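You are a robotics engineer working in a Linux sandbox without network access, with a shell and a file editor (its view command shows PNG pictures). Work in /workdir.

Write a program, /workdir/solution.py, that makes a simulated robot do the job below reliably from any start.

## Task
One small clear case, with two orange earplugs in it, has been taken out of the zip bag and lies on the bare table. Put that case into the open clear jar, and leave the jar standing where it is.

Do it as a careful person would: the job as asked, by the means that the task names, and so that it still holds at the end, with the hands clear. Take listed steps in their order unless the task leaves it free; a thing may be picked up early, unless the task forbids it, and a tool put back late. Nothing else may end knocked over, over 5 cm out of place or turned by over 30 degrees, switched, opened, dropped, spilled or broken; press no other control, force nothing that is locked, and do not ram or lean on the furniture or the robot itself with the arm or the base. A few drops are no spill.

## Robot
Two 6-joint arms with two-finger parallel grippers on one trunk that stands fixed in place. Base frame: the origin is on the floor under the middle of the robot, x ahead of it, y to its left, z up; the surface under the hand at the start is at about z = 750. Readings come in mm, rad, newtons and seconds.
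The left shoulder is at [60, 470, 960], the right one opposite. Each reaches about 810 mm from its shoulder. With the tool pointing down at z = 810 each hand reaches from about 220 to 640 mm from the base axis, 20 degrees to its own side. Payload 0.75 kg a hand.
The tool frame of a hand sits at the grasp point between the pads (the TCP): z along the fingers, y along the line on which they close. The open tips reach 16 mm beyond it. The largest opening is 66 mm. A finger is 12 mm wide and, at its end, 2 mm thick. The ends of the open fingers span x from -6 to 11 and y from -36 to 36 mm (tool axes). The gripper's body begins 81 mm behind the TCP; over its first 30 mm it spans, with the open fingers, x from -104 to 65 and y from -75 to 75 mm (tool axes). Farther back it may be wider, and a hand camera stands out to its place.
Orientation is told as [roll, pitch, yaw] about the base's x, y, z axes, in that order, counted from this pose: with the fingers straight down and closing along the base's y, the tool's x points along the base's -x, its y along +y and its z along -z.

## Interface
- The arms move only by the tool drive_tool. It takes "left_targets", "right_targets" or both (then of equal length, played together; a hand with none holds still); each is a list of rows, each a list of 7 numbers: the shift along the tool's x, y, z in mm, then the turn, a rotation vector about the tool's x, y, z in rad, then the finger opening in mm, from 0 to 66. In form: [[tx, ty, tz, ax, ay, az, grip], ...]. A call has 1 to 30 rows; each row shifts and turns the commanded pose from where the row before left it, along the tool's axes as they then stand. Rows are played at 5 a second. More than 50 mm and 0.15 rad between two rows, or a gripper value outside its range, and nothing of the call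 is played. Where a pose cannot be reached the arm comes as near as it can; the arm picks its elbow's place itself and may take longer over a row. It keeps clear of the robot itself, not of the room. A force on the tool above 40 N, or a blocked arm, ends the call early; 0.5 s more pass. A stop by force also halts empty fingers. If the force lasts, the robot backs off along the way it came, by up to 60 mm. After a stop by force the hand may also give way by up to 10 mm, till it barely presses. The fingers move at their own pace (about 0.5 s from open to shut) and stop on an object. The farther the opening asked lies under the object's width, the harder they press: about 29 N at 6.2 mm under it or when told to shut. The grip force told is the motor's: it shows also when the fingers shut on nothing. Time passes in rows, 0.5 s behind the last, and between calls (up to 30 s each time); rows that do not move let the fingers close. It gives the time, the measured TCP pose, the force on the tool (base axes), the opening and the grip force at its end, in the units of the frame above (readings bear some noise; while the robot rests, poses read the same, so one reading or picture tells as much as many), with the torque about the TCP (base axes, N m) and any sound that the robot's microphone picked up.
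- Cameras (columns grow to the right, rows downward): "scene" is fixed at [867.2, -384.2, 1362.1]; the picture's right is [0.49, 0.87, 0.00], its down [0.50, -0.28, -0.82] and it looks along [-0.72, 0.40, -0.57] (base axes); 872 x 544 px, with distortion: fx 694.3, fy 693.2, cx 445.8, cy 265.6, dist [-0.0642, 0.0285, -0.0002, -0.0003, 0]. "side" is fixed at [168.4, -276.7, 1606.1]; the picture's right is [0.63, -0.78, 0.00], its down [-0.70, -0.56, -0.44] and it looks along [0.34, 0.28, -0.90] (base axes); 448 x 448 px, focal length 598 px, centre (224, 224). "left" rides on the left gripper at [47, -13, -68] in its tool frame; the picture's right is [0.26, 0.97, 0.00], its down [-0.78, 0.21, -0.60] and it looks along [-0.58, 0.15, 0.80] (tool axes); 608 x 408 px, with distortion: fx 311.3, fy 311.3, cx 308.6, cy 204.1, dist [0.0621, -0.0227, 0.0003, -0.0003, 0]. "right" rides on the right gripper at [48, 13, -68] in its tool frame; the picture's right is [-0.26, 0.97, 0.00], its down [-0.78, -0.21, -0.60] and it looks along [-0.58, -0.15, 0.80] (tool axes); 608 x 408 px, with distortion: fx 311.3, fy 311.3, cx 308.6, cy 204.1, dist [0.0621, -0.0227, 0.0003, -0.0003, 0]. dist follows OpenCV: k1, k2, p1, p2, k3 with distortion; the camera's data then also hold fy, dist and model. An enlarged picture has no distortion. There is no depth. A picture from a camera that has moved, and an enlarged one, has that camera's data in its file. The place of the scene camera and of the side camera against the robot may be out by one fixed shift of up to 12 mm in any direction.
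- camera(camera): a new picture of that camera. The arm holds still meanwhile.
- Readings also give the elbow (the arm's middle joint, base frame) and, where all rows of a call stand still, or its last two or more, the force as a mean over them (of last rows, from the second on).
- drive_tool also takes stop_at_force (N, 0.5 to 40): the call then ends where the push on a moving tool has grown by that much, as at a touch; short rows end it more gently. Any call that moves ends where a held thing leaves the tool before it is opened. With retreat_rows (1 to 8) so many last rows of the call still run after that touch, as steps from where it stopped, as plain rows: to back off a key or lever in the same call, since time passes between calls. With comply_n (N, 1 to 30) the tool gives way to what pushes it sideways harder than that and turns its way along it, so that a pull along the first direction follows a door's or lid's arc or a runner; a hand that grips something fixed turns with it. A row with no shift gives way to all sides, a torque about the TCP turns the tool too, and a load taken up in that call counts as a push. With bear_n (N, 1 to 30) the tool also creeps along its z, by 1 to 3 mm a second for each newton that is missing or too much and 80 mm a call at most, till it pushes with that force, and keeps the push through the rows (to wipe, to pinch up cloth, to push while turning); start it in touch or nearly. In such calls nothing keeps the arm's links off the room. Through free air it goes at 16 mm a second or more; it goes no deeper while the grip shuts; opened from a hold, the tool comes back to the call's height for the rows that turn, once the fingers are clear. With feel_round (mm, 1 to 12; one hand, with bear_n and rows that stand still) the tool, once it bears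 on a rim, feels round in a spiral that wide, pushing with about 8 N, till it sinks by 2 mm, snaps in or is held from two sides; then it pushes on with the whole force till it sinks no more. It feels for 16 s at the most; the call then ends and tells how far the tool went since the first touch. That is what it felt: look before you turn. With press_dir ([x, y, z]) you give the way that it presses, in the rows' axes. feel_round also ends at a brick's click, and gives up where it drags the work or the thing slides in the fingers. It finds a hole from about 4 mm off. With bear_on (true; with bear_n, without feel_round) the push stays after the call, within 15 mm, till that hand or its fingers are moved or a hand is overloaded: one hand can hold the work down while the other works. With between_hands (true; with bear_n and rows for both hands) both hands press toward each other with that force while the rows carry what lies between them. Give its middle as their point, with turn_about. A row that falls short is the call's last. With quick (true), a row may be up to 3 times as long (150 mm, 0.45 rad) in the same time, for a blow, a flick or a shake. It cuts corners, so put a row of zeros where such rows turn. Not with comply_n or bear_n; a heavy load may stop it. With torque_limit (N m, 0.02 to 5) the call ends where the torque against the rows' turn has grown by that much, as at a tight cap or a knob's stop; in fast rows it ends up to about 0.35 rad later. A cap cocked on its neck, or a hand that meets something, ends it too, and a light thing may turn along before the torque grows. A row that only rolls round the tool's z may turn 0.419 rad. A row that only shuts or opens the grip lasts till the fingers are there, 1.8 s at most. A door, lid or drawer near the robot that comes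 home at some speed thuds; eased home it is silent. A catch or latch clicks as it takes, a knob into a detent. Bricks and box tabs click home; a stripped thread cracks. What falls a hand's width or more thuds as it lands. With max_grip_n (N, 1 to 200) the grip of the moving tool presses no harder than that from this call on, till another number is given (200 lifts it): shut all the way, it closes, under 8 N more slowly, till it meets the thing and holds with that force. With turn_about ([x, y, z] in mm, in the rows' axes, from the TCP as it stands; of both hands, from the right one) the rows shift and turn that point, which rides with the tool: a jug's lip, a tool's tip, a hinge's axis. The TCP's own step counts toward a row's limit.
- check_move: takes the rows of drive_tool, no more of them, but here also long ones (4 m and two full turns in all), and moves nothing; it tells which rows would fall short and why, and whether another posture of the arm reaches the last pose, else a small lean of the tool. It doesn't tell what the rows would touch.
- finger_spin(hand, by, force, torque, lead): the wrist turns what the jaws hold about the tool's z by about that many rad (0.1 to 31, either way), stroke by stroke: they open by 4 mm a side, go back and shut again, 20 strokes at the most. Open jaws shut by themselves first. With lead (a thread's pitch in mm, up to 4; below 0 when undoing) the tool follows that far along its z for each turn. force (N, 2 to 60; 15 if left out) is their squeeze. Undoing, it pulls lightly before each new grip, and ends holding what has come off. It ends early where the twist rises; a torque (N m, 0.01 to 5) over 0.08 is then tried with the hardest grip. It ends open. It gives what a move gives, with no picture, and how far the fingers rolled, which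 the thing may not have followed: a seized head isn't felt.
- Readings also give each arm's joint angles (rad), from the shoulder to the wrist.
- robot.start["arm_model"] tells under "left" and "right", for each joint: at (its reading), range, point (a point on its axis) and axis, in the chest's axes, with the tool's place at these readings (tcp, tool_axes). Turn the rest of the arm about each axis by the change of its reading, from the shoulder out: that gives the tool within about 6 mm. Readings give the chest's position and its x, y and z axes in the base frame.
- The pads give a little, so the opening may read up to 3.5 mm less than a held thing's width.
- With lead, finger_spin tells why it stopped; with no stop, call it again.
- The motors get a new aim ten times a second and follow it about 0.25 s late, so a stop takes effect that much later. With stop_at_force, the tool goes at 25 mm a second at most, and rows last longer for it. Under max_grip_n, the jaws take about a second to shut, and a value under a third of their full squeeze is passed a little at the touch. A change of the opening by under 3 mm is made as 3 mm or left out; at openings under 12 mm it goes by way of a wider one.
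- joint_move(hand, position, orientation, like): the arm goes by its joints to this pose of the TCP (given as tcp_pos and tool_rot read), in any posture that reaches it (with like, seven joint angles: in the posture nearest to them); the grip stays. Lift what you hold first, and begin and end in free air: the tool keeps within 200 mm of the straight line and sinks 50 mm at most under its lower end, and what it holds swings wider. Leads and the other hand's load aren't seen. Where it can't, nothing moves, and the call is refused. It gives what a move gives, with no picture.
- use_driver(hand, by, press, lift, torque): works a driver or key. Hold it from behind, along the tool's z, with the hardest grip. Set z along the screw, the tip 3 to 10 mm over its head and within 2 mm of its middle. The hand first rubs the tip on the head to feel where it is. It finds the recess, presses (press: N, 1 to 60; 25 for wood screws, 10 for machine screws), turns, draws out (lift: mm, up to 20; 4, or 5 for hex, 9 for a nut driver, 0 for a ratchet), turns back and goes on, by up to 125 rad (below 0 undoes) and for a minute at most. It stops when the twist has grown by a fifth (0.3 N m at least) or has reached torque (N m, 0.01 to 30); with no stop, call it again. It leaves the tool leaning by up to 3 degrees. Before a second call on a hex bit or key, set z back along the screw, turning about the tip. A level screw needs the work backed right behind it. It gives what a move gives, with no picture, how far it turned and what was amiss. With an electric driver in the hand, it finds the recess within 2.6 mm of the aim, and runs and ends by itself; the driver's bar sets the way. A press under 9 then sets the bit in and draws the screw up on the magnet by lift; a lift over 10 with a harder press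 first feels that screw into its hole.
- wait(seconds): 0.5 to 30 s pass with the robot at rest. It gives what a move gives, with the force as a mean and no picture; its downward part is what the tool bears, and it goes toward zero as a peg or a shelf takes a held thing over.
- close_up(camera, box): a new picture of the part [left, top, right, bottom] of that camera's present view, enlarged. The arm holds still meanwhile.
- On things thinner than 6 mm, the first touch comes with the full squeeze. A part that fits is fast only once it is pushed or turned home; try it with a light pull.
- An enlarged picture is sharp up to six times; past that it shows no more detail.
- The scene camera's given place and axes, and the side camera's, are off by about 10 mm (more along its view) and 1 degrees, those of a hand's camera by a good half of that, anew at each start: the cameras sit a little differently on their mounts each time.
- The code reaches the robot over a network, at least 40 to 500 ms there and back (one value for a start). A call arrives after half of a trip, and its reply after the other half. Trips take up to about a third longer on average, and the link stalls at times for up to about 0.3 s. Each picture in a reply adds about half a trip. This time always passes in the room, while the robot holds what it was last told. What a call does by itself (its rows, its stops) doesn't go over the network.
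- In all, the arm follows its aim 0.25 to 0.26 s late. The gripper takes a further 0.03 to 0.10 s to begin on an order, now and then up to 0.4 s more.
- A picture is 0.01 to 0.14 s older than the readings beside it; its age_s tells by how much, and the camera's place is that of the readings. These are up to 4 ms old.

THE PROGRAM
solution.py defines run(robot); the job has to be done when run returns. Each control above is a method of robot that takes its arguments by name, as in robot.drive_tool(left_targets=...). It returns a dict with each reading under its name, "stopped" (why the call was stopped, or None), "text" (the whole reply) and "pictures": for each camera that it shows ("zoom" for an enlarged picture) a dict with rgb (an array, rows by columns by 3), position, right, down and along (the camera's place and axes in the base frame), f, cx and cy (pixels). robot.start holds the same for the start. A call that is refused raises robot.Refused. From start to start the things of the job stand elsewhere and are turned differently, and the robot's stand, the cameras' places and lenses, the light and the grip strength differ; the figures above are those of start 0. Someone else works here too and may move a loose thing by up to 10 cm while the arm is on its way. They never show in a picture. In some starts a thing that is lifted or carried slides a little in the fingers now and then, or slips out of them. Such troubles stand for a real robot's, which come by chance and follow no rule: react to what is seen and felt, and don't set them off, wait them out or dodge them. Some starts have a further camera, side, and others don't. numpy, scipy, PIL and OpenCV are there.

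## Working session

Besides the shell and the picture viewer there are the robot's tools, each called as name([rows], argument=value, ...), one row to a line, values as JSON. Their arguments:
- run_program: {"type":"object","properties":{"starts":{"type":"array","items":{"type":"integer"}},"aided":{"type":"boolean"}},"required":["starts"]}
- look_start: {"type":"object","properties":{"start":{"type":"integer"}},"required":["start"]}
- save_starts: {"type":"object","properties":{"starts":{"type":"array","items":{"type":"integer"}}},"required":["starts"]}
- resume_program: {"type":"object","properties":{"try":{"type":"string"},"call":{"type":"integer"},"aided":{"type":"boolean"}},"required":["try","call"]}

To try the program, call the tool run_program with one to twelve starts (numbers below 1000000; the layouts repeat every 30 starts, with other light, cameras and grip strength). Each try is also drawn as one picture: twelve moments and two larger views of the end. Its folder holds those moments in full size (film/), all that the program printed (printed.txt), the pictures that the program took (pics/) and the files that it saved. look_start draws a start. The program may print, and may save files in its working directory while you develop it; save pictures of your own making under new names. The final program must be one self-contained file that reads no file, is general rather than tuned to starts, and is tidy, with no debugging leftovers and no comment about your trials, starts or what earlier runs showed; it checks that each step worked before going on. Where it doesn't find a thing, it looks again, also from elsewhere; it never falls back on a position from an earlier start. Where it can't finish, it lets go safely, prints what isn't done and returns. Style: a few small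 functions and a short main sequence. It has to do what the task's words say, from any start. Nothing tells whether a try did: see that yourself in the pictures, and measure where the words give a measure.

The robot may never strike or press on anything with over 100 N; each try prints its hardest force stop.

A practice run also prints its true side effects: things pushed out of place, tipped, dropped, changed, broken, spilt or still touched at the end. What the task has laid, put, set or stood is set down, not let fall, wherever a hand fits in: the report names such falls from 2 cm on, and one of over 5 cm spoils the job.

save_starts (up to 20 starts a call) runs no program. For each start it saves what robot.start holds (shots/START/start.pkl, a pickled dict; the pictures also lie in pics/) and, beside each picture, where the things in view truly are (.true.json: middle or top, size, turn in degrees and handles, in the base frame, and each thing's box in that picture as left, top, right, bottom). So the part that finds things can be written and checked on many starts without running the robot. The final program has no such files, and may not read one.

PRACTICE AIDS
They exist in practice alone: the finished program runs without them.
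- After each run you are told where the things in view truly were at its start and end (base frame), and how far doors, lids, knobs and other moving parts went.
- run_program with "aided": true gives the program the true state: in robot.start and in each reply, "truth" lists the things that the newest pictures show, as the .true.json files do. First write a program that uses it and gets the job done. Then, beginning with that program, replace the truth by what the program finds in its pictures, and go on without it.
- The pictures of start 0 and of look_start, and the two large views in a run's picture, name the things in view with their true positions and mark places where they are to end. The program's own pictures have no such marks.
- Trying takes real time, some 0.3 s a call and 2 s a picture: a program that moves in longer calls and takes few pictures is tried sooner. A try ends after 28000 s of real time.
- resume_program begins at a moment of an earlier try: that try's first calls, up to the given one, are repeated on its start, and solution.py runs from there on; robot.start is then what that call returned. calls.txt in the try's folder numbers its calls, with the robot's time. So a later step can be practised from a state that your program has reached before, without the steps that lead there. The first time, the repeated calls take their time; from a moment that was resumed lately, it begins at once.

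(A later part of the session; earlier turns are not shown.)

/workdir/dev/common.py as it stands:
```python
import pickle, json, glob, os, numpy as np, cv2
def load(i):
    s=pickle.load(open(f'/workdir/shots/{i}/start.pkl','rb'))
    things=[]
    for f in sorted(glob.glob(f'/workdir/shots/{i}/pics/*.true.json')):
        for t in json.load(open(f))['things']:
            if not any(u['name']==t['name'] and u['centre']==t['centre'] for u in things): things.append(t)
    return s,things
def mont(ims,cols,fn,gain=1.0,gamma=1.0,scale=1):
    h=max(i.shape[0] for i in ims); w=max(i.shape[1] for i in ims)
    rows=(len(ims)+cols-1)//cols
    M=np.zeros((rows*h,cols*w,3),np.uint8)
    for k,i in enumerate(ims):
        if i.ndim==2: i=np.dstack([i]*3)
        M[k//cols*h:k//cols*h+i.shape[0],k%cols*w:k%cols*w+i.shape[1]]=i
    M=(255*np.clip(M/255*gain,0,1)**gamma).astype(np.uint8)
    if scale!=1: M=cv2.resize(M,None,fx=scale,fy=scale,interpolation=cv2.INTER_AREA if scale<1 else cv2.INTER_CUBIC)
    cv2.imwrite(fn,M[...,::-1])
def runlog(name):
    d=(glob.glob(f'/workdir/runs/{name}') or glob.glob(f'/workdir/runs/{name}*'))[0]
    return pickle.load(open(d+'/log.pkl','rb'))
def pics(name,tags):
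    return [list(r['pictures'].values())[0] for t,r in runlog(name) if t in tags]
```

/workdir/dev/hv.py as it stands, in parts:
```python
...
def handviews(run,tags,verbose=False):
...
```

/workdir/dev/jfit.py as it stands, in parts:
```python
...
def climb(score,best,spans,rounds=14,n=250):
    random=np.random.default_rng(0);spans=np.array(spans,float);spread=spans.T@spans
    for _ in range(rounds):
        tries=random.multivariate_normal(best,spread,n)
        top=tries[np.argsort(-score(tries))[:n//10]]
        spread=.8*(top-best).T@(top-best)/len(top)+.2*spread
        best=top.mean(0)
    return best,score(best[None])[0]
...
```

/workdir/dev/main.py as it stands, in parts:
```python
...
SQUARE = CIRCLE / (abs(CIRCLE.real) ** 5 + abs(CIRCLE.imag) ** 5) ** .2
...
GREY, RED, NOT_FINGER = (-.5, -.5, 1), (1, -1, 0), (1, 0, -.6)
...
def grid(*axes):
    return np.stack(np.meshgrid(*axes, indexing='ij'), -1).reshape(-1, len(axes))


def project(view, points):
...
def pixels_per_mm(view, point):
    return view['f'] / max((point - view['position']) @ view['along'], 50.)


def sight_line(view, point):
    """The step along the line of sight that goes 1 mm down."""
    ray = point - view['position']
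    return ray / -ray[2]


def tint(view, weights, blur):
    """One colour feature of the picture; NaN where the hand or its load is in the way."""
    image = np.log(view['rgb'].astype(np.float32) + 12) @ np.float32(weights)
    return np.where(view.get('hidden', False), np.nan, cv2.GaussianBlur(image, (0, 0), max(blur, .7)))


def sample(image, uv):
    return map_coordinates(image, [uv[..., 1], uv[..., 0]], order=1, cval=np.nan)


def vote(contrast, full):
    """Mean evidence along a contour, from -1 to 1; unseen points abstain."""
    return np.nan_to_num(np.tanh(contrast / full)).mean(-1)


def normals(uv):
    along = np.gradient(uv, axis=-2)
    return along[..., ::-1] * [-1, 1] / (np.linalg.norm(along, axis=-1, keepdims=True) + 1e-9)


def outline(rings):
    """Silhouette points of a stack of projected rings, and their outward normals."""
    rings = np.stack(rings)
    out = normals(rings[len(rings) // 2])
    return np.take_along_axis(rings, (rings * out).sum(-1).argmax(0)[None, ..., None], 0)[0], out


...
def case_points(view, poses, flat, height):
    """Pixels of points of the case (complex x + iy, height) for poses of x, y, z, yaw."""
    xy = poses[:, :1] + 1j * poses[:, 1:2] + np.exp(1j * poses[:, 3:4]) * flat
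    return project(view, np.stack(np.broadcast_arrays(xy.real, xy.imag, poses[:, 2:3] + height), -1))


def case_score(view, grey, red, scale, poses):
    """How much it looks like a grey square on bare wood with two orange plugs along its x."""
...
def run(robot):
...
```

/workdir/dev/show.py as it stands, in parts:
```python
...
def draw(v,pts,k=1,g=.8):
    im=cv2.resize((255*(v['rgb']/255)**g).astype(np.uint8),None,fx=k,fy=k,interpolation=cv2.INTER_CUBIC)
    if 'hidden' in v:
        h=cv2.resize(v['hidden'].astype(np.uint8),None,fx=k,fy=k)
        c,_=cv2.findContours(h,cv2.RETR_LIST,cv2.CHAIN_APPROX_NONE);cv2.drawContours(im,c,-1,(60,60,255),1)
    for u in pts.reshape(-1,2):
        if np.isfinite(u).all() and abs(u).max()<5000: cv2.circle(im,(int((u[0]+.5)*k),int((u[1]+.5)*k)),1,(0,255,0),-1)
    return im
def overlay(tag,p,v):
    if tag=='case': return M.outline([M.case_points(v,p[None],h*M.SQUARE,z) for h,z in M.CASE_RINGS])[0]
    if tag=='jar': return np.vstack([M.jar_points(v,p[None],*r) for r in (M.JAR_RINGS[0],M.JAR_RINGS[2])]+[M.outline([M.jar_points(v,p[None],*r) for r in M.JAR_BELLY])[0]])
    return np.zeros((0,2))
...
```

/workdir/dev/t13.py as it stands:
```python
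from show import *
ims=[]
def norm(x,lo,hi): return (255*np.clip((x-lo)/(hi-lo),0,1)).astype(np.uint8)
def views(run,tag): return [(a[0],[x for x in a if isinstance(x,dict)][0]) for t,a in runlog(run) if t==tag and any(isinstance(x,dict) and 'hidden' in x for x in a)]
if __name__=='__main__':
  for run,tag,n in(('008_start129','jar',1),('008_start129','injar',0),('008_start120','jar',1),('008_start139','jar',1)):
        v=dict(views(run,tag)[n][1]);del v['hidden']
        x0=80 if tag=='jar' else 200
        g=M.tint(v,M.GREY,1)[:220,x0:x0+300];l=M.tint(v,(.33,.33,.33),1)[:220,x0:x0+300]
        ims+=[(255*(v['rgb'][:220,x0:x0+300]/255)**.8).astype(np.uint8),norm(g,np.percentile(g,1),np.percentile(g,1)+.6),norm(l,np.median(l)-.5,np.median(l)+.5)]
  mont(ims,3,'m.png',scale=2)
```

```bash
cd /workdir/dev && python3 show.py case,low,held 008_start129 008_start120 008_start139 && cat ../runs/008_start129/trace.txt | cut -c1-200 | head -40; cat hv.py; nproc
```

```text
move t=3.8 [ 300.  380. 1080.] off=[ 1.5 -0.9 -1.6] w=58.1 F=[12.3, -5.2, 7.9]  
move t=6.6 [ 300. -380. 1080.] off=[ 3.6  2.3 -2.2] w=58.1 F=[12.2, 5.8, 5.7]  
jar [522.03, -44.95, 840.25, 1.69, 0.0] q=0.43
case [408.39, -69.35, 787.25, 1.85] q=0.83
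plan [np.float64(3.0), np.float64(-25.0), np.float64(29.550937564993973)]
move t=13.2 [338. -91. 900.] off=[-1.7 -4.4  3.4] w=58.1 F=[-5.9, -13.6, 1.0]  
case [428.2, -42.9, 753.5, 1.91] q=0.52
plan [np.float64(3.0), np.float64(-20.0), np.float64(46.416626641641436)]
move t=16.8 [425. -40. 828.] off=[-2.1  0.5  3.6] w=58.1 F=[-13.0, -16.8, 0.3]  
case [423.08, -57.95, 743.75, 1.86] q=0.55
move t=19.7 [420. -60. 779.] off=[0.2 4.6 8.1] w=58.1 F=[2.6, 4.7, 5.7]  
case [413.89, -55.34, 751.06, 1.94] q=0.68
move t=21.2 [409. -62. 782.] off=[ 0.6 -1.6 -9.1] w=58.3 F=[12.6, 14.8, -4.7]  
case [417.5, -56.83, 747.31, 2.08] q=0.52
move t=23.1 [412. -58. 769.] off=[-0.2  3.   4.7] w=58.1 F=[-0.5, 2.0, 3.0]  
move t=24.6 [413. -62. 755.] off=[ 0.9  8.1 18.2] w=58.3 F=[-1.8, 3.7, 20.1]  
move t=26.0 [412. -68. 742.] off=[ 1.7 13.3 31.9] w=58.3 F=[-9.3, -1.0, 35.6]  
low 
move t=27.1 [412. -68. 742.] off=[ 4.5  8.2 32. ] w=48.7 F=[-6.8, -5.2, 4.2] stopped in row 1 (right hand): the force on the tool passed its limit at 66 N (the readings are from after the stop); the c
move t=27.9 [416. -59. 774.] off=[ 2.  -2.1  0.4] w=58.3 F=[-1.2, -0.8, 1.1]  ['stops so far: 1, the hardest at 66 N']
move t=30.6 [416. -59. 920.] off=[ -1.2  -4.5 -18.5] w=58.3 F=[-0.4, -1.8, -9.1]  ['stops so far: 1, the hardest at 66 N']
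jar [341.86, 99.13, 838.38, 5.06, -1.31] q=0.18
jar [505.62, -39.58, 850.82, -0.94, -1.12] q=0.78
case [392.29, -90.76, 787.25, 0.66] q=0.74
plan [np.float64(0.0), np.float64(-25.0), np.float64(13.968150807590117)]
move t=38.3 [ 336. -142.  900.] off=[ 1.5 -0.4 -6.1] w=58.3 F=[10.8, 11.3, -2.4]  ['stops so far: 1, the hardest at 66 N']
case [390.43, -72.85, 768.5, 0.74] q=0.53
plan [np.float64(0.0), np.float64(-20.0), np.float64(13.613549792074837)]
move t=41.3 [385. -76. 852.] off=[-1.1 -2.5  3.6] w=58.3 F=[-10.8, -12.3, 0.2]  ['stops so far: 1, the hardest at 66 N']
case [391.17, -77.38, 764.94, 0.75] q=0.69
move t=44.3 [388. -79. 800.] off=[2.1 3.  8.2] w=58.3 F=[2.6, 4.6, 6.0]  ['stops so far: 1, the hardest at 66 N']
case [387.01, -76.17, 762.69, 0.75] q=0.75
move t=45.9 [381. -83. 793.] off=[4.3 0.3 4.9] w=58.3 F=[5.1, 4.8, 3.8]  ['stops so far: 1, the hardest at 66 N']
case [384.72, -75.53, 763.44, 0.79] q=0.57
move t=48.3 [377. -80. 771.] off=[5.9 0.8 8.1] w=58.3 F=[3.7, 4.3, 5.9]  ['stops so far: 1, the hardest at 66 N']
move t=49.1 [375. -80. 768.] off=[6.3 0.9 8.3] w=58.3 F=[3.8, 3.5, 4.9]  ['stops so far: 1, the hardest at 66 N']
low 
move t=50.4 [375. -80. 768.] off=[5.7 0.8 7.7] w=34.3 F=[2.5, 1.2, 7.8]  ['stops so far: 1, the hardest at 66 N']
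held 
move t=52.7 [375. -80. 818.] off=[ -0.7  -5.6 -13.9] w=34.3 F=[2.1, 3.8, -8.0]  ['stops so far: 1, the hardest at 66 N']
from common import *
from vis import *
from motion import Rot,FINGERS_DOWN
import warnings;warnings.simplefilter('ignore')
def handviews(run,tags,verbose=False):
    last=None;best=(None,0);out=[]
    for t,r in runlog(run):
        if 'right_tcp_pos' in r: last=r
        if 'right' in r.get('pictures',{}):
            v=dict(r['pictures']['right'])
            R=Rot.from_euler('xyz',last['right_tool_rot']).as_matrix()@FINGERS_DOWN;T=np.array(last['right_tcp_pos']);w=last['right_grip_width']
            if w>50 and t in('start','c0','c1','c2'):
                m=fit_mount(v,T,R,w)
                if verbose: print(t,m[0].round(1),m[1].round(2))
                if m[1]>best[1]: best=m
            if t in tags:
                v['position']=v['position']+R@best[0]
                hide(v,[finger_hull(w,s)@R.T+T for s in(-1,1)])
                out.append((t,v,T,R,w,r.get('truth',[])))
    return out
def draw(v,pts,k=2,g=.8):
    im=cv2.resize((255*(v['rgb']/255)**g).astype(np.uint8),None,fx=k,fy=k,interpolation=cv2.INTER_CUBIC)
    if 'hidden' in v:
        h=cv2.resize(v['hidden'].astype(np.uint8),None,fx=k,fy=k)>0;im[h,2]=np.maximum(im[h,2],90)
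    for u in pts.reshape(-1,2): 
        if np.isfinite(u).all(): cv2.circle(im,(int((u[0]+.5)*k),int((u[1]+.5)*k)),1,(0,255,0),-1)
    return im
2
```

View /workdir/dev/m.png

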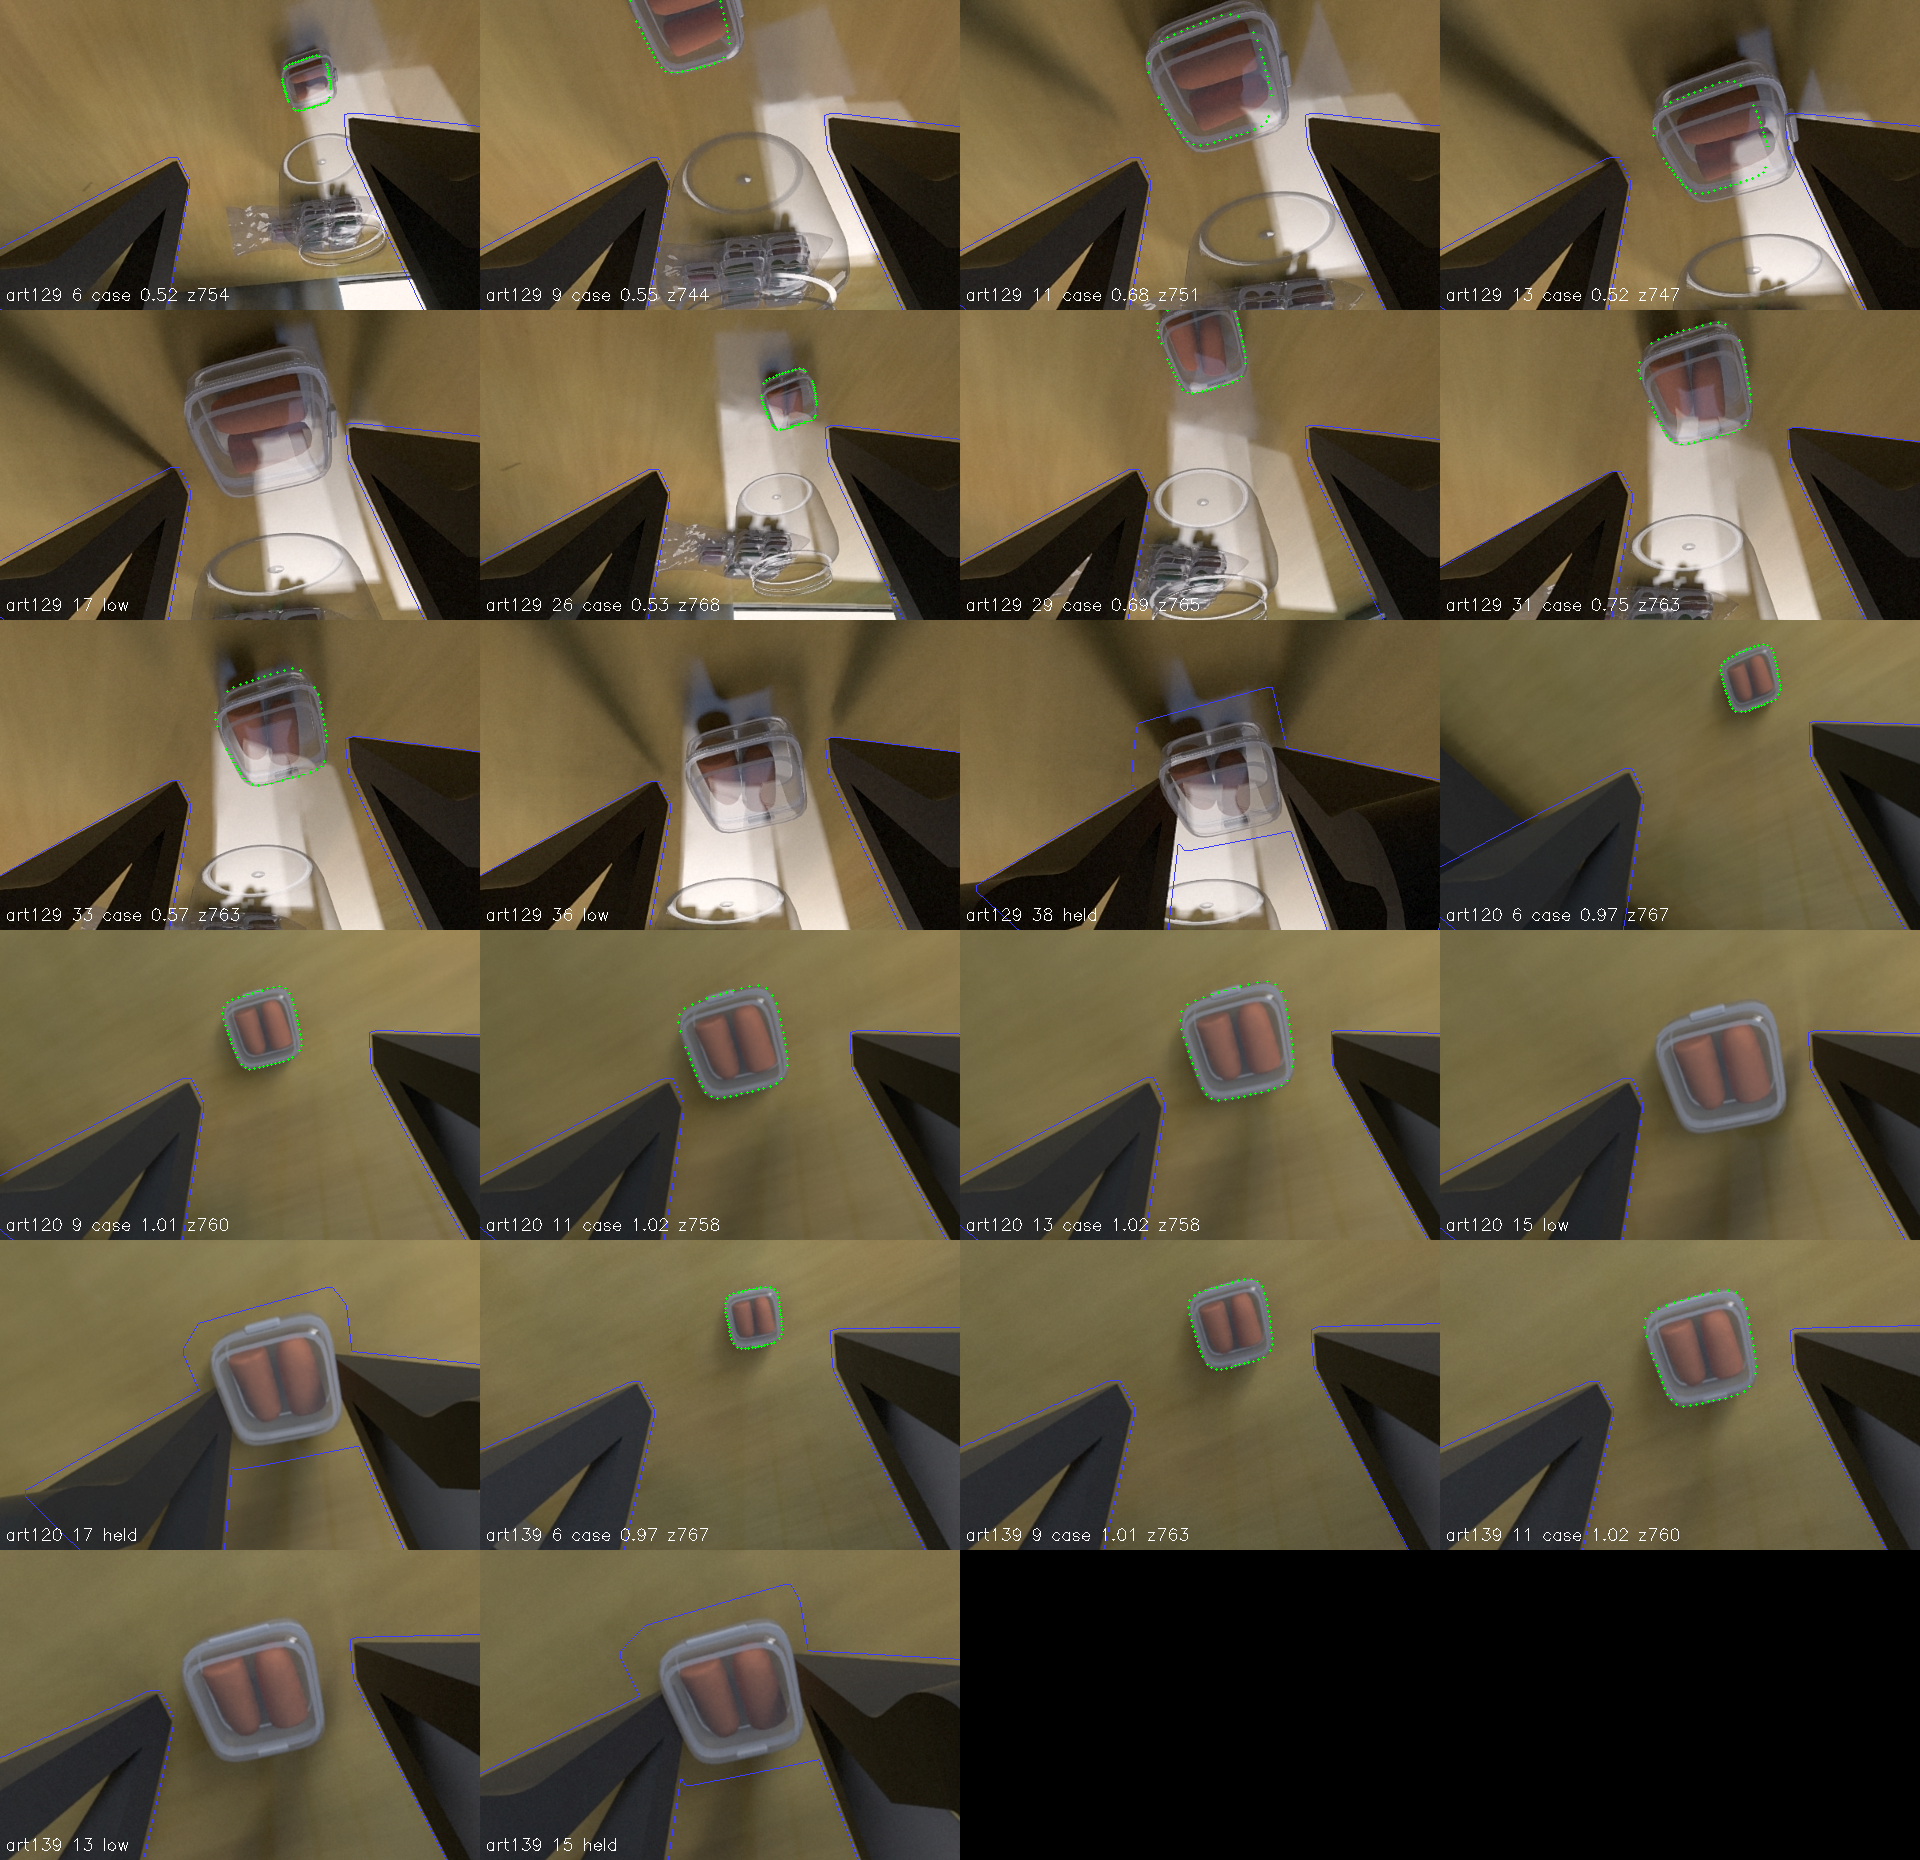

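```bash
cd /workdir/dev && cat > cfit.py <<'EOF'
from show import *
from t13 import views
from main import project,sample,vote,normals,outline,tint,GREY,RED,SQUARE,pixels_per_mm,sight_line,grid,case_points
from jfit import climb
import hv,time,warnings
warnings.simplefilter('ignore')
def dataset():
    D=[]
    for run in('008_start129','008_start120','008_start139'):
        last=None
        for t,a in runlog(run):
            vs=[x for x in a if isinstance(x,dict) and 'hidden' in x]
            if t=='case' and vs: last=a[0];D.append((run[-3:],vs[0],a[0].copy()))
            if t=='low': D.append((run[-3:]+'low',vs[0],last.copy()))
    for run in('007_start1','007_start9','007_start15','007_start19','007_start24','007_start29'):
        for t,v,T,R,w,truth in hv.handviews(run,('c0','c1','c2','c3')):
            cs=[x for x in truth if x['name']=='earplug case' and x['centre'][1]<100]
            if not cs: continue
            c=min(cs,key=lambda x:np.hypot(*(np.array(x['centre'][:2])-T[:2])))
            D.append((run[4:]+t,v,np.r_[c['centre'][:2],758,0]))
    return D
if __name__=='__main__':
    D=dataset();pickle.dump(D,open('cases.pkl','wb'));print(len(D),[d[0] for d in D])
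EOF
python3 cfit.py
cat > c2.py <<'EOF'
from cfit import *
D=pickle.load(open('cases.pkl','rb'))
ims=[]
for name,v,near in D:
    t0=time.time()
    spot=near[:3]+(near[2]-758)*sight_line(v,near[:3])
    s=pixels_per_mm(v,spot);grey,red=tint(v,GREY,.4*s),tint(v,RED,.8*s)
    score=lambda p:M.case_score(v,grey,red,s,p)
    axes=np.eye(4);axes[2,:3]=sight_line(v,spot);sh=np.arange(-16,17,2.)
    tries=np.r_[spot,0]+grid(sh,sh,np.linspace(-12,12,5),np.arange(12)*np.pi/12)@axes
    sc=score(tries);fits=[]
    for _ in range(4):
        p=tries[sc.argmax()];sc[np.linalg.norm((tries-p)*[1,1,.6,10],axis=1)<5]=-1
        fits.append(climb(score,p,axes*np.c_[[1.5,1.5,4,.12]],10,150))
    fits.sort(key=lambda f:-f[1]);p=fits[0][0]
    print(name,p.round(1),[(round(float(f[1]),2),round(f[0][2])) for f in fits],round(time.time()-t0,1))
    u=overlay('case',p,v);c=project(v,p[:3]);im=draw(v,u);im=np.pad(im,((150,150),(150,150),(0,0)))
    x,y=np.clip(c,0,[607,407]).astype(int)+150;im=im[y-110:y+110,x-110:x+110].copy();cv2.putText(im,f'{name} {fits[0][1]:.2f}',(3,212),0,.5,(255,255,255),1);ims.append(im)
mont(ims,8,'m.png')
EOF
python3 c2.py
```

```text
43 ['129', '129', '129', '129', '129low', '129', '129', '129', '129', '129low', '120', '120', '120', '120', '120low', '139', '139', '139', '139low', 'start1c0', 'start1c1', 'start1c2', 'start1c3', 'start9c0', 'start9c1', 'start9c2', 'start9c3', 'start15c0', 'start15c1', 'start15c2', 'start15c3', 'start19c0', 'start19c1', 'start19c2', 'start19c3', 'start24c0', 'start24c1', 'start24c2', 'start24c3', 'start29c0', 'start29c1', 'start29c2', 'start29c3']
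129 [428.4 -42.9 753.3   1.9] [(0.52, 753), (0.52, 753), (0.52, 753), (0.52, 753)] 0.5
129 [410.7 -54.1 763.2   2. ] [(0.59, 763), (0.58, 762), (0.56, 759), (0.55, 744)] 0.4
129 [403.9 -53.8 764.6   1.9] [(0.75, 765), (0.68, 751), (0.64, 756), (0.64, 756)] 0.4
129 [ 4.063e+02 -5.780e+01  7.553e+02  4.000e-01] [(0.58, 755), (0.55, 757), (0.53, 747), (0.52, 747)] 0.4
129low [394.6 -58.7 762.8   2.1] [(0.55, 763), (0.53, 757), (0.52, 757), (0.52, 747)] 0.4
129 [ 3.903e+02 -7.290e+01  7.687e+02  7.000e-01] [(0.53, 769), (0.53, 769), (0.41, 767), (0.41, 742)] 0.4
129 [ 3.913e+02 -7.730e+01  7.649e+02  7.000e-01] [(0.69, 765), (0.69, 765), (0.69, 765), (0.59, 763)] 0.4
129 [387.1 -76.1 762.6   0.8] [(0.75, 763), (0.75, 763), (0.66, 763), (0.57, 746)] 0.4
129 [384.6 -75.6 763.5   0.8] [(0.57, 764), (0.56, 764), (0.53, 763), (0.45, 759)] 0.4
129low [383.8 -74.  760.    2.5] [(0.45, 760), (0.42, 752), (0.42, 751), (0.41, 744)] 0.4
120 [ 426.5 -207.8  766.4    1.5] [(0.98, 766), (0.98, 766), (0.84, 765), (0.84, 765)] 0.4
120 [ 419.9 -207.8  760.     1.5] [(1.01, 760), (1.01, 760), (0.86, 760), (0.86, 760)] 0.4
120 [ 414.2 -203.6  757.9    1.6] [(1.02, 758), (1.02, 758), (0.86, 758), (0.86, 758)] 0.4
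120 [ 413.3 -201.7  758.2    1.6] [(1.02, 758), (1.02, 758), (0.86, 758), (0.86, 758)] 0.4
120low [ 413.  -200.4  757.8    1.6] [(1.02, 758), (1.02, 758), (0.85, 758), (0.72, 747)] 0.4
139 [ 526.8 -190.2  767.3    1.3] [(0.97, 767), (0.97, 767), (0.97, 767), (0.85, 766)] 0.4
139 [ 528.1 -192.6  763.1    1.3] [(1.01, 763), (1.01, 763), (1.01, 763), (0.86, 763)] 0.4
139 [ 529.  -193.6  760.2    1.3] [(1.02, 760), (1.02, 760), (1.02, 760), (0.87, 760)] 0.4
139low [ 529.7 -194.2  758.9    1.3] [(1.01, 759), (1.01, 759), (1.01, 759), (0.86, 759)] 0.4
start1c0 [ 425.6 -248.6  764.8    2. ] [(1.0, 765), (1.0, 765), (1.0, 765), (0.85, 763)] 0.4
start1c1 [ 423.3 -245.1  760.4    2.1] [(1.02, 760), (1.02, 760), (1.02, 760), (0.84, 760)] 0.4
start1c2 [ 421.7 -243.8  759.     2.1] [(0.99, 759), (0.99, 759), (0.81, 758), (0.68, 750)] 0.5
start1c3 [ 420.9 -242.8  758.3    2.1] [(0.86, 758), (0.86, 758), (0.86, 758), (0.76, 758)] 0.4
start9c0 [415.5 -54.3 772.    1.9] [(0.71, 772), (0.71, 772), (0.61, 777), (0.6, 776)] 0.4
start9c1 [406.9 -52.4 767.    1.9] [(0.75, 767), (0.68, 763), (0.67, 767), (0.64, 758)] 0.4
start9c2 [423.7 -52.6 734.1   1.9] [(0.55, 734), (0.48, 768), (0.48, 768), (0.47, 765)] 0.4
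start9c3 [400.5 -48.5 764.7   2. ] [(0.51, 765), (0.48, 765), (0.35, 757), (0.35, 757)] 0.4
start15c0 [ 424.7 -108.9  765.1    1.9] [(1.0, 765), (1.0, 765), (1.0, 765), (0.85, 764)] 0.4
start15c1 [ 426.9 -107.9  760.9    1.9] [(1.01, 761), (1.01, 761), (0.85, 761), (0.59, 744)] 0.4
start15c2 [ 428.2 -107.5  759.3    1.9] [(0.89, 759), (0.89, 759), (0.89, 759), (0.75, 759)] 0.4
start15c3 [ 428.5 -107.   758.5    1.8] [(0.86, 758), (0.86, 758), (0.67, 758), (0.53, 744)] 0.4
start19c0 [ 528.  -189.4  765.7    1.3] [(1.01, 766), (1.01, 766), (1.01, 766), (0.86, 764)] 0.4
start19c1 [ 528.8 -191.9  760.2    1.3] [(1.03, 760), (1.03, 760), (1.03, 760), (0.87, 760)] 0.4
start19c2 [ 529.3 -193.1  758.9    1.3] [(1.03, 759), (1.03, 759), (1.03, 759), (0.86, 759)] 0.4
start19c3 [ 529.7 -193.7  758.2    1.3] [(1.01, 758), (1.01, 758), (0.84, 758), (0.84, 758)] 0.4
start24c0 [405.6 -28.2 759.8   2.1] [(0.66, 760), (0.66, 760), (0.66, 760), (0.57, 766)] 0.4
start24c1 [400.1 -28.9 762.9   2.2] [(0.8, 763), (0.8, 763), (0.78, 763), (0.78, 763)] 0.4
start24c2 [ 3.995e+02 -2.850e+01  7.619e+02  6.000e-01] [(0.66, 762), (0.66, 762), (0.58, 751), (0.54, 763)] 0.4
start24c3 [394.8 -31.  760.2   2.1] [(0.43, 760), (0.4, 749), (0.39, 764), (0.38, 748)] 0.4
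start29c0 [ 5.394e+02 -1.449e+02  7.632e+02  5.000e-01] [(0.82, 763), (0.82, 763), (0.82, 763), (0.69, 763)] 0.4
start29c1 [ 5.389e+02 -1.472e+02  7.623e+02  6.000e-01] [(0.81, 762), (0.81, 762), (0.81, 762), (0.58, 762)] 0.4
start29c2 [ 5.392e+02 -1.480e+02  7.611e+02  6.000e-01] [(0.71, 761), (0.71, 761), (0.71, 761), (0.56, 761)] 0.4
start29c3 [ 5.388e+02 -1.487e+02  7.606e+02  6.000e-01] [(0.62, 761), (0.62, 761), (0.62, 761), (0.48, 748)] 0.4
```

View /workdir/dev/m.png

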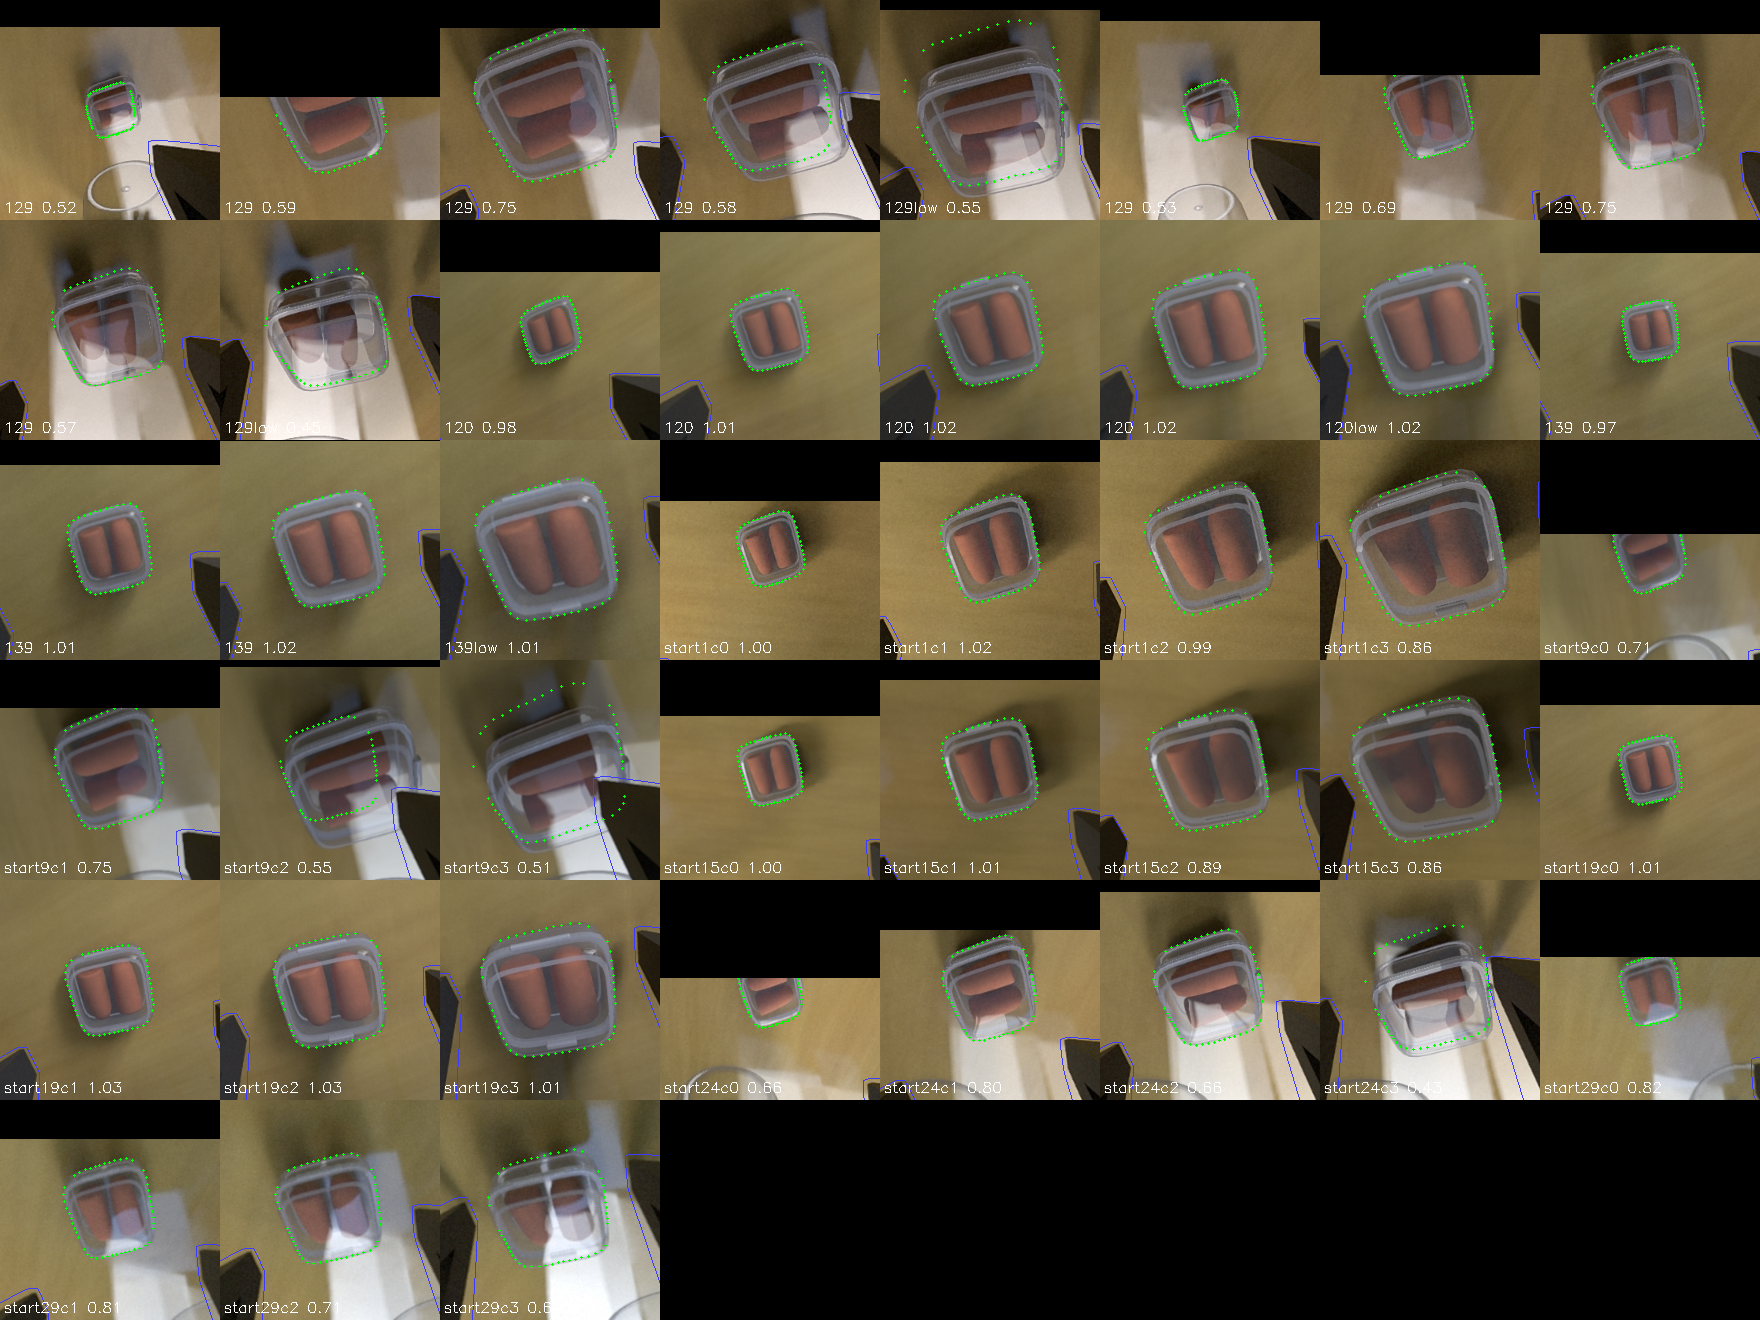

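```bash
cd /workdir/dev && cat > c3.py <<'EOF'
from cfit import *
from t13 import norm
D=pickle.load(open('cases.pkl','rb'))
ims=[]
for i in (3,8,25,37,41,21):
    name,v,near=D[i];v=dict(v);del v['hidden']
    c=np.clip(project(v,near[:3]),[110,110],[500,300]).astype(int);sl=np.s_[c[1]-110:c[1]+110,c[0]-110:c[0]+110]
    g=tint(v,GREY,1)[sl];r=tint(v,RED,1.5)[sl];b=tint(v,(0,0,1),1)[sl]
    ims+=[(255*(v['rgb'][sl]/255)**.8).astype(np.uint8),norm(g,np.percentile(g,1),np.percentile(g,1)+.9),norm(r,np.median(r)-.2,np.median(r)+.5),norm(b,np.median(b)-.6,np.median(b)+1.4)]
mont(ims,8,'m.png')
EOF
python3 c3.py; cat kin.py | head -60
```

```text
import numpy as np
from scipy.spatial.transform import Rotation as Rot
R0=np.diag([-1.,1.,-1.])
def rot(rpy): return Rot.from_euler('xyz',rpy).as_matrix()@R0
class Kin:
    def __init__(s,start,h):
        m=start['arm_model'][h]; s.at=np.array(m['at']); s.pt=np.array(m['point'])+start['chest position']; s.ax=np.array(m['axis'])
        s.tcp=np.array(m['tcp'])+start['chest position']; s.R=Rot.from_matrix(np.array(m['tool_axes']).T).as_matrix(); s.range=np.array(m['range'])
    def fk(s,q,jac=False):
        R=np.eye(3);t=np.zeros(3);A=[];P=[]
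        for i in range(7):
            A.append(R@s.ax[i]);P.append(R@s.pt[i]+t)
            Ri=Rot.from_rotvec(s.ax[i]*(q[i]-s.at[i])).as_matrix()
            t=R@(s.pt[i]-Ri@s.pt[i])+t;R=R@Ri
        p=R@s.tcp+t
        if jac: return p,R@s.R,np.vstack([np.cross(A,p-np.array(P)).T,np.array(A).T*200])
        return p,R@s.R
    def ik(s,p,R,q):
        q=np.array(q,float)
        for _ in range(60):
            pp,RR,J=s.fk(q,True)
            e=np.r_[p-pp,200*Rot.from_matrix(R@RR.T).as_rotvec()]
            if np.linalg.norm(e)<1e-3: break
            d=np.linalg.solve(J.T@J+np.eye(7)*1,J.T@e); q+=d*min(1,0.3/np.abs(d).max())
        return q,np.linalg.norm(e)
```

View /workdir/dev/m.png

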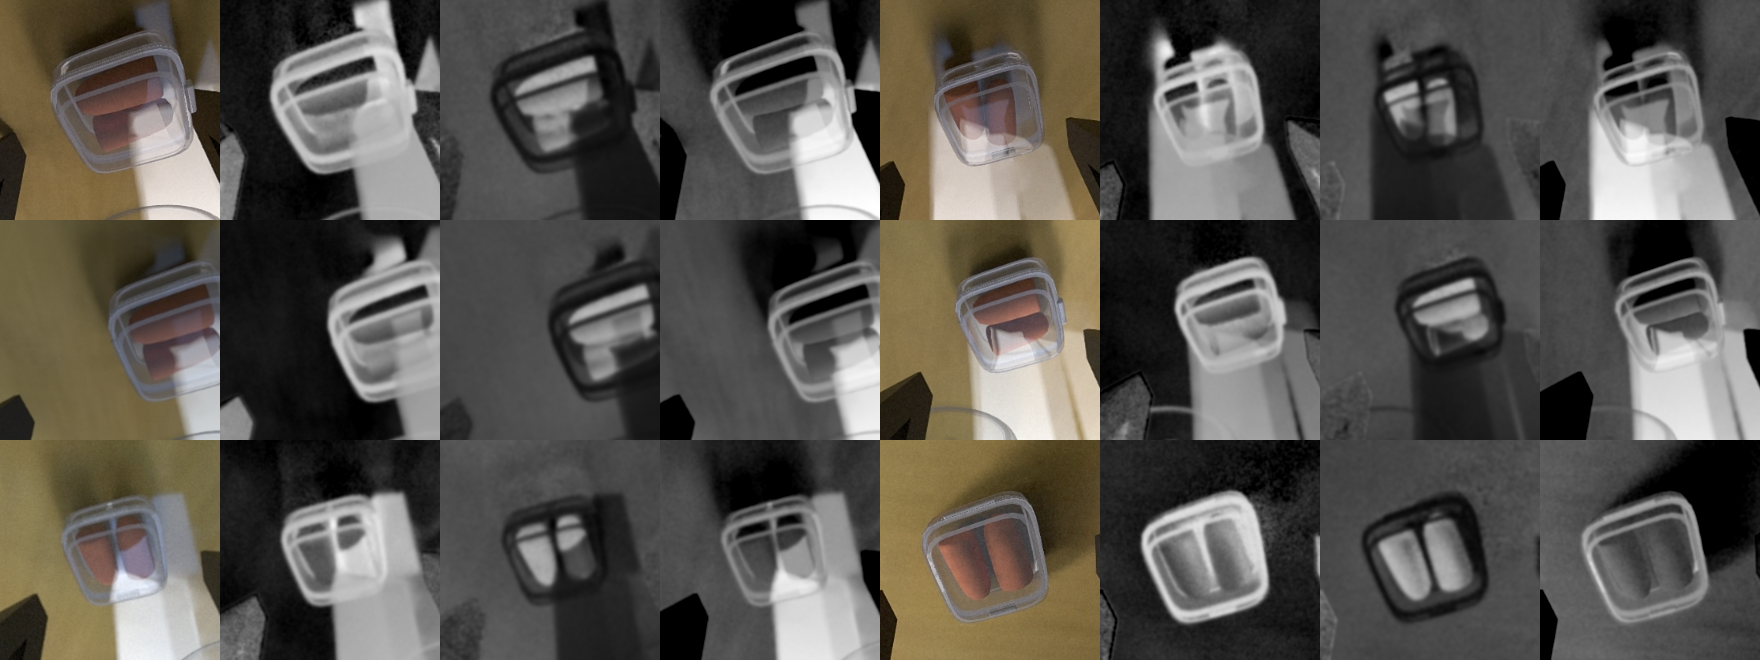

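```bash
cd /workdir/dev && cat > c4.py <<'EOF'
from cfit import *
G0=dict(rb=15.8,hb=-8.,rm=17.8,hm=2.,rt=15.8,ht=10.,rs=17.,hs=2.,ru=15.5,hu=9.,p=5.,py=6.,ph=0.,rl=17.,hl=-3.)
def contours(view,poses,G):
    C=M.CIRCLE;SQ=C/(abs(C.real)**G['p']+abs(C.imag)**G['p'])**(1/G['p'])
    uv,out=outline([case_points(view,poses,G[r]*SQ,G[h]) for r,h in(('rb','hb'),('rl','hl'),('rm','hm'),('rt','ht'))])
    return uv,out,case_points(view,poses,G['rs']*SQ,G['hs']),case_points(view,poses,G['ru']*SQ,G['hu'])
def ridge(im,uv,gap):
    o=gap*normals(uv);a,b=sample(im,uv+o),sample(im,uv-o)
    return sample(im,uv)-(a+b)/2
def terms(view,grey,red,s,poses,G):
    uv,out,seam,top=contours(view,poses,G)
    g=max(1,.7*s)
    wall=sample(grey,uv-g*out)
    step=wall-sample(grey,uv+g*out)
    edge=(vote(step,.08)+vote(step,.4))/2
    r1=vote(ridge(grey,seam,max(1.5,1.5*s)),.15);r2=vote(ridge(grey,top,max(1.5,1.5*s)),.15)
    length=np.linspace(-7,7,5)
    plugs=case_points(view,poses,np.r_[length+G['py']*1j,length-G['py']*1j],G['ph'])
    around=np.ma.masked_invalid(sample(red,uv+3*s*out)).mean(1,keepdims=True).filled(np.nan)
    walls=np.ma.masked_invalid(wall).mean(1,keepdims=True).filled(np.nan)
    orange=vote(np.minimum(sample(red,plugs)-around,walls-sample(grey,plugs)),.2)
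    gap=vote(sample(red,plugs)-sample(red,case_points(view,poses,np.r_[length,length],G['ph'])),.2)
    return np.array([edge,r1,r2,orange,gap])
def score(view,grey,red,s,poses,G):
    e,r1,r2,o,g=terms(view,grey,red,s,poses,G)
    return (.6*e+.25*r1+.15*r2).clip(0)**.8*o.clip(0)**.2+.1*g
def prep(v,near):
    spot=near[:3]+(near[2]-760)*sight_line(v,near[:3]);s=pixels_per_mm(v,spot)
    axes=np.eye(4);axes[2,:3]=sight_line(v,spot)
    return spot,s,axes,tint(v,GREY,.3*s),tint(v,RED,.8*s)
def fit(v,near,G):
    spot,s,axes,grey,red=prep(v,near);f=lambda p:score(v,grey,red,s,p,G)
    sh=np.arange(-16,17,2.)
    tries=np.r_[spot,0]+grid(sh,sh,np.linspace(-12,12,5),np.arange(12)*np.pi/12)@axes
    sc=score(v,tint(v,GREY,.6*s),red,2*s,tries,G);fits=[]
    for _ in range(5):
        p=tries[sc.argmax()];sc[np.linalg.norm((tries-p)*[1,1,.6,10],axis=1)<5]=-1
        fits.append(climb(f,p,axes*np.c_[[1.5,1.5,4,.12]],10,150))
    fits.sort(key=lambda f:-f[1]);return fits
def show(D,G,P=None):
    ims=[];P=[]
    for name,v,near in D:
        fits=fit(v,near,G);p=fits[0][0];P.append(p)
        other=[round(float(f[1]),2) for f in fits if np.linalg.norm(f[0][:3]-p[:3])>3][:1]
        print(name,p[:3].round(0),round(float(fits[0][1]),2),other,end=' | ' if len(P)%3 else '\n')
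        u=contours(v,p[None],G);c=project(v,p[:3]);im=draw(v,np.vstack([u[0]]));im=np.pad(im,((150,150),(150,150),(0,0)))
        x,y=np.clip(c,0,[607,407]).astype(int)+150;im=im[y-110:y+110,x-110:x+110].copy();cv2.putText(im,f'{name} {fits[0][1]:.2f}',(3,212),0,.5,(255,255,255),1);ims.append(im)
    mont(ims,9,'m.png');return P
if __name__=='__main__':
    np.set_printoptions(suppress=True)
    D=pickle.load(open('cases.pkl','rb'));G=dict(G0)
    sub=[D[i] for i in(2,3,7,8,13,14,18,21,22,25,29,30,33,34,37,38,41,42)]
    P=[fit(v,n,G)[0][0] for _,v,n in sub];PR=[prep(v,n) for _,v,n in sub]
    for it in range(5):
        for k in G:
            if k=='rm': continue
            vals=G[k]+np.array([-1,-.5,-.25,0,.25,.5,1])
            tot=[sum(score(v,pr[3],pr[4],pr[1],p[None],{**G,k:x})[0] for (_,v,_),pr,p in zip(sub,PR,P)) for x in vals]
            G[k]=float(vals[np.argmax(tot)])
        P=[climb(lambda q:score(v,pr[3],pr[4],pr[1],q,G),p,pr[2]*np.c_[[1,1,2,.05]],8,120)[0] for (_,v,_),pr,p in zip(sub,PR,P)]
        print(round(max(tot)/len(sub),3),{k:round(x,2) for k,x in G.items()})
    pickle.dump(G,open('G.pkl','wb'));show(D,G)
EOF
python3 c4.py
```

```text
0.729 {'rb': 16.05, 'hb': -8.25, 'rm': 17.8, 'hm': 2.0, 'rt': 15.8, 'ht': 10.0, 'rs': 17.0, 'hs': 2.5, 'ru': 15.25, 'hu': 9.0, 'p': 5.0, 'py': 5.75, 'ph': 0.0, 'rl': 17.0, 'hl': -3.0}
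0.734 {'rb': 16.05, 'hb': -8.25, 'rm': 17.8, 'hm': 2.0, 'rt': 15.8, 'ht': 10.0, 'rs': 17.0, 'hs': 2.75, 'ru': 15.25, 'hu': 9.25, 'p': 5.0, 'py': 5.5, 'ph': 0.0, 'rl': 17.0, 'hl': -3.0}
0.735 {'rb': 16.05, 'hb': -8.25, 'rm': 17.8, 'hm': 2.0, 'rt': 15.8, 'ht': 10.0, 'rs': 17.0, 'hs': 3.0, 'ru': 15.25, 'hu': 9.25, 'p': 5.0, 'py': 5.5, 'ph': 0.0, 'rl': 17.0, 'hl': -3.0}
0.735 {'rb': 16.05, 'hb': -8.25, 'rm': 17.8, 'hm': 2.0, 'rt': 15.8, 'ht': 10.0, 'rs': 17.0, 'hs': 3.0, 'ru': 15.25, 'hu': 9.25, 'p': 5.0, 'py': 5.5, 'ph': 0.0, 'rl': 17.0, 'hl': -3.0}
0.73 {'rb': 16.05, 'hb': -8.25, 'rm': 17.8, 'hm': 2.0, 'rt': 15.8, 'ht': 10.0, 'rs': 17.0, 'hs': 3.0, 'ru': 15.25, 'hu': 9.25, 'p': 5.0, 'py': 5.5, 'ph': 0.0, 'rl': 17.0, 'hl': -3.0}
129 [431. -42. 750.] 0.41 [0.36] | 129 [410. -54. 764.] 0.54 [0.52] | 129 [403. -54. 765.] 0.7 [0.57]
129 [400. -57. 764.] 0.55 [0.5] | 129low [400. -56. 763.] 0.59 [0.51] | 129 [391. -72. 768.] 0.46 []
129 [391. -77. 765.] 0.6 [] | 129 [387. -76. 763.] 0.69 [0.51] | 129 [385. -75. 763.] 0.55 []
129low [395. -75. 738.] 0.38 [0.33] | 120 [ 426. -208.  766.] 0.82 [] | 120 [ 420. -208.  760.] 0.89 []
120 [ 414. -204.  758.] 0.92 [] | 120 [ 413. -202.  759.] 0.93 [] | 120low [ 413. -200.  759.] 0.93 []
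139 [ 526. -191.  766.] 0.81 [] | 139 [ 528. -193.  763.] 0.9 [] | 139 [ 529. -194.  761.] 0.94 []
139low [ 530. -194.  759.] 0.92 [] | start1c0 [ 425. -248.  763.] 0.87 [] | start1c1 [ 423. -245.  760.] 0.94 [0.71]
start1c2 [ 421. -244.  758.] 0.91 [] | start1c3 [ 420. -242.  758.] 0.82 [] | start9c0 [415. -55. 772.] 0.59 [0.51]
start9c1 [406. -53. 768.] 0.69 [] | start9c2 [394. -54. 769.] 0.44 [0.35] | start9c3 [400. -49. 765.] 0.45 [0.32]
start15c0 [ 424. -109.  764.] 0.86 [] | start15c1 [ 427. -108.  761.] 0.92 [] | start15c2 [ 428. -107.  759.] 0.84 []
start15c3 [ 428. -107.  758.] 0.82 [] | start19c0 [ 528. -190.  764.] 0.86 [] | start19c1 [ 529. -192.  761.] 0.93 []
start19c2 [ 529. -193.  759.] 0.92 [] | start19c3 [ 530. -194.  759.] 0.91 [] | start24c0 [404. -29. 762.] 0.56 [0.49]
start24c1 [400. -29. 762.] 0.74 [] | start24c2 [400. -28. 762.] 0.63 [0.46] | start24c3 [400. -28. 760.] 0.45 [0.43]
start29c0 [ 539. -145.  764.] 0.69 [] | start29c1 [ 539. -147.  762.] 0.73 [] | start29c2 [ 539. -148.  761.] 0.67 []
start29c3 [ 539. -148.  761.] 0.57 [] | 
```

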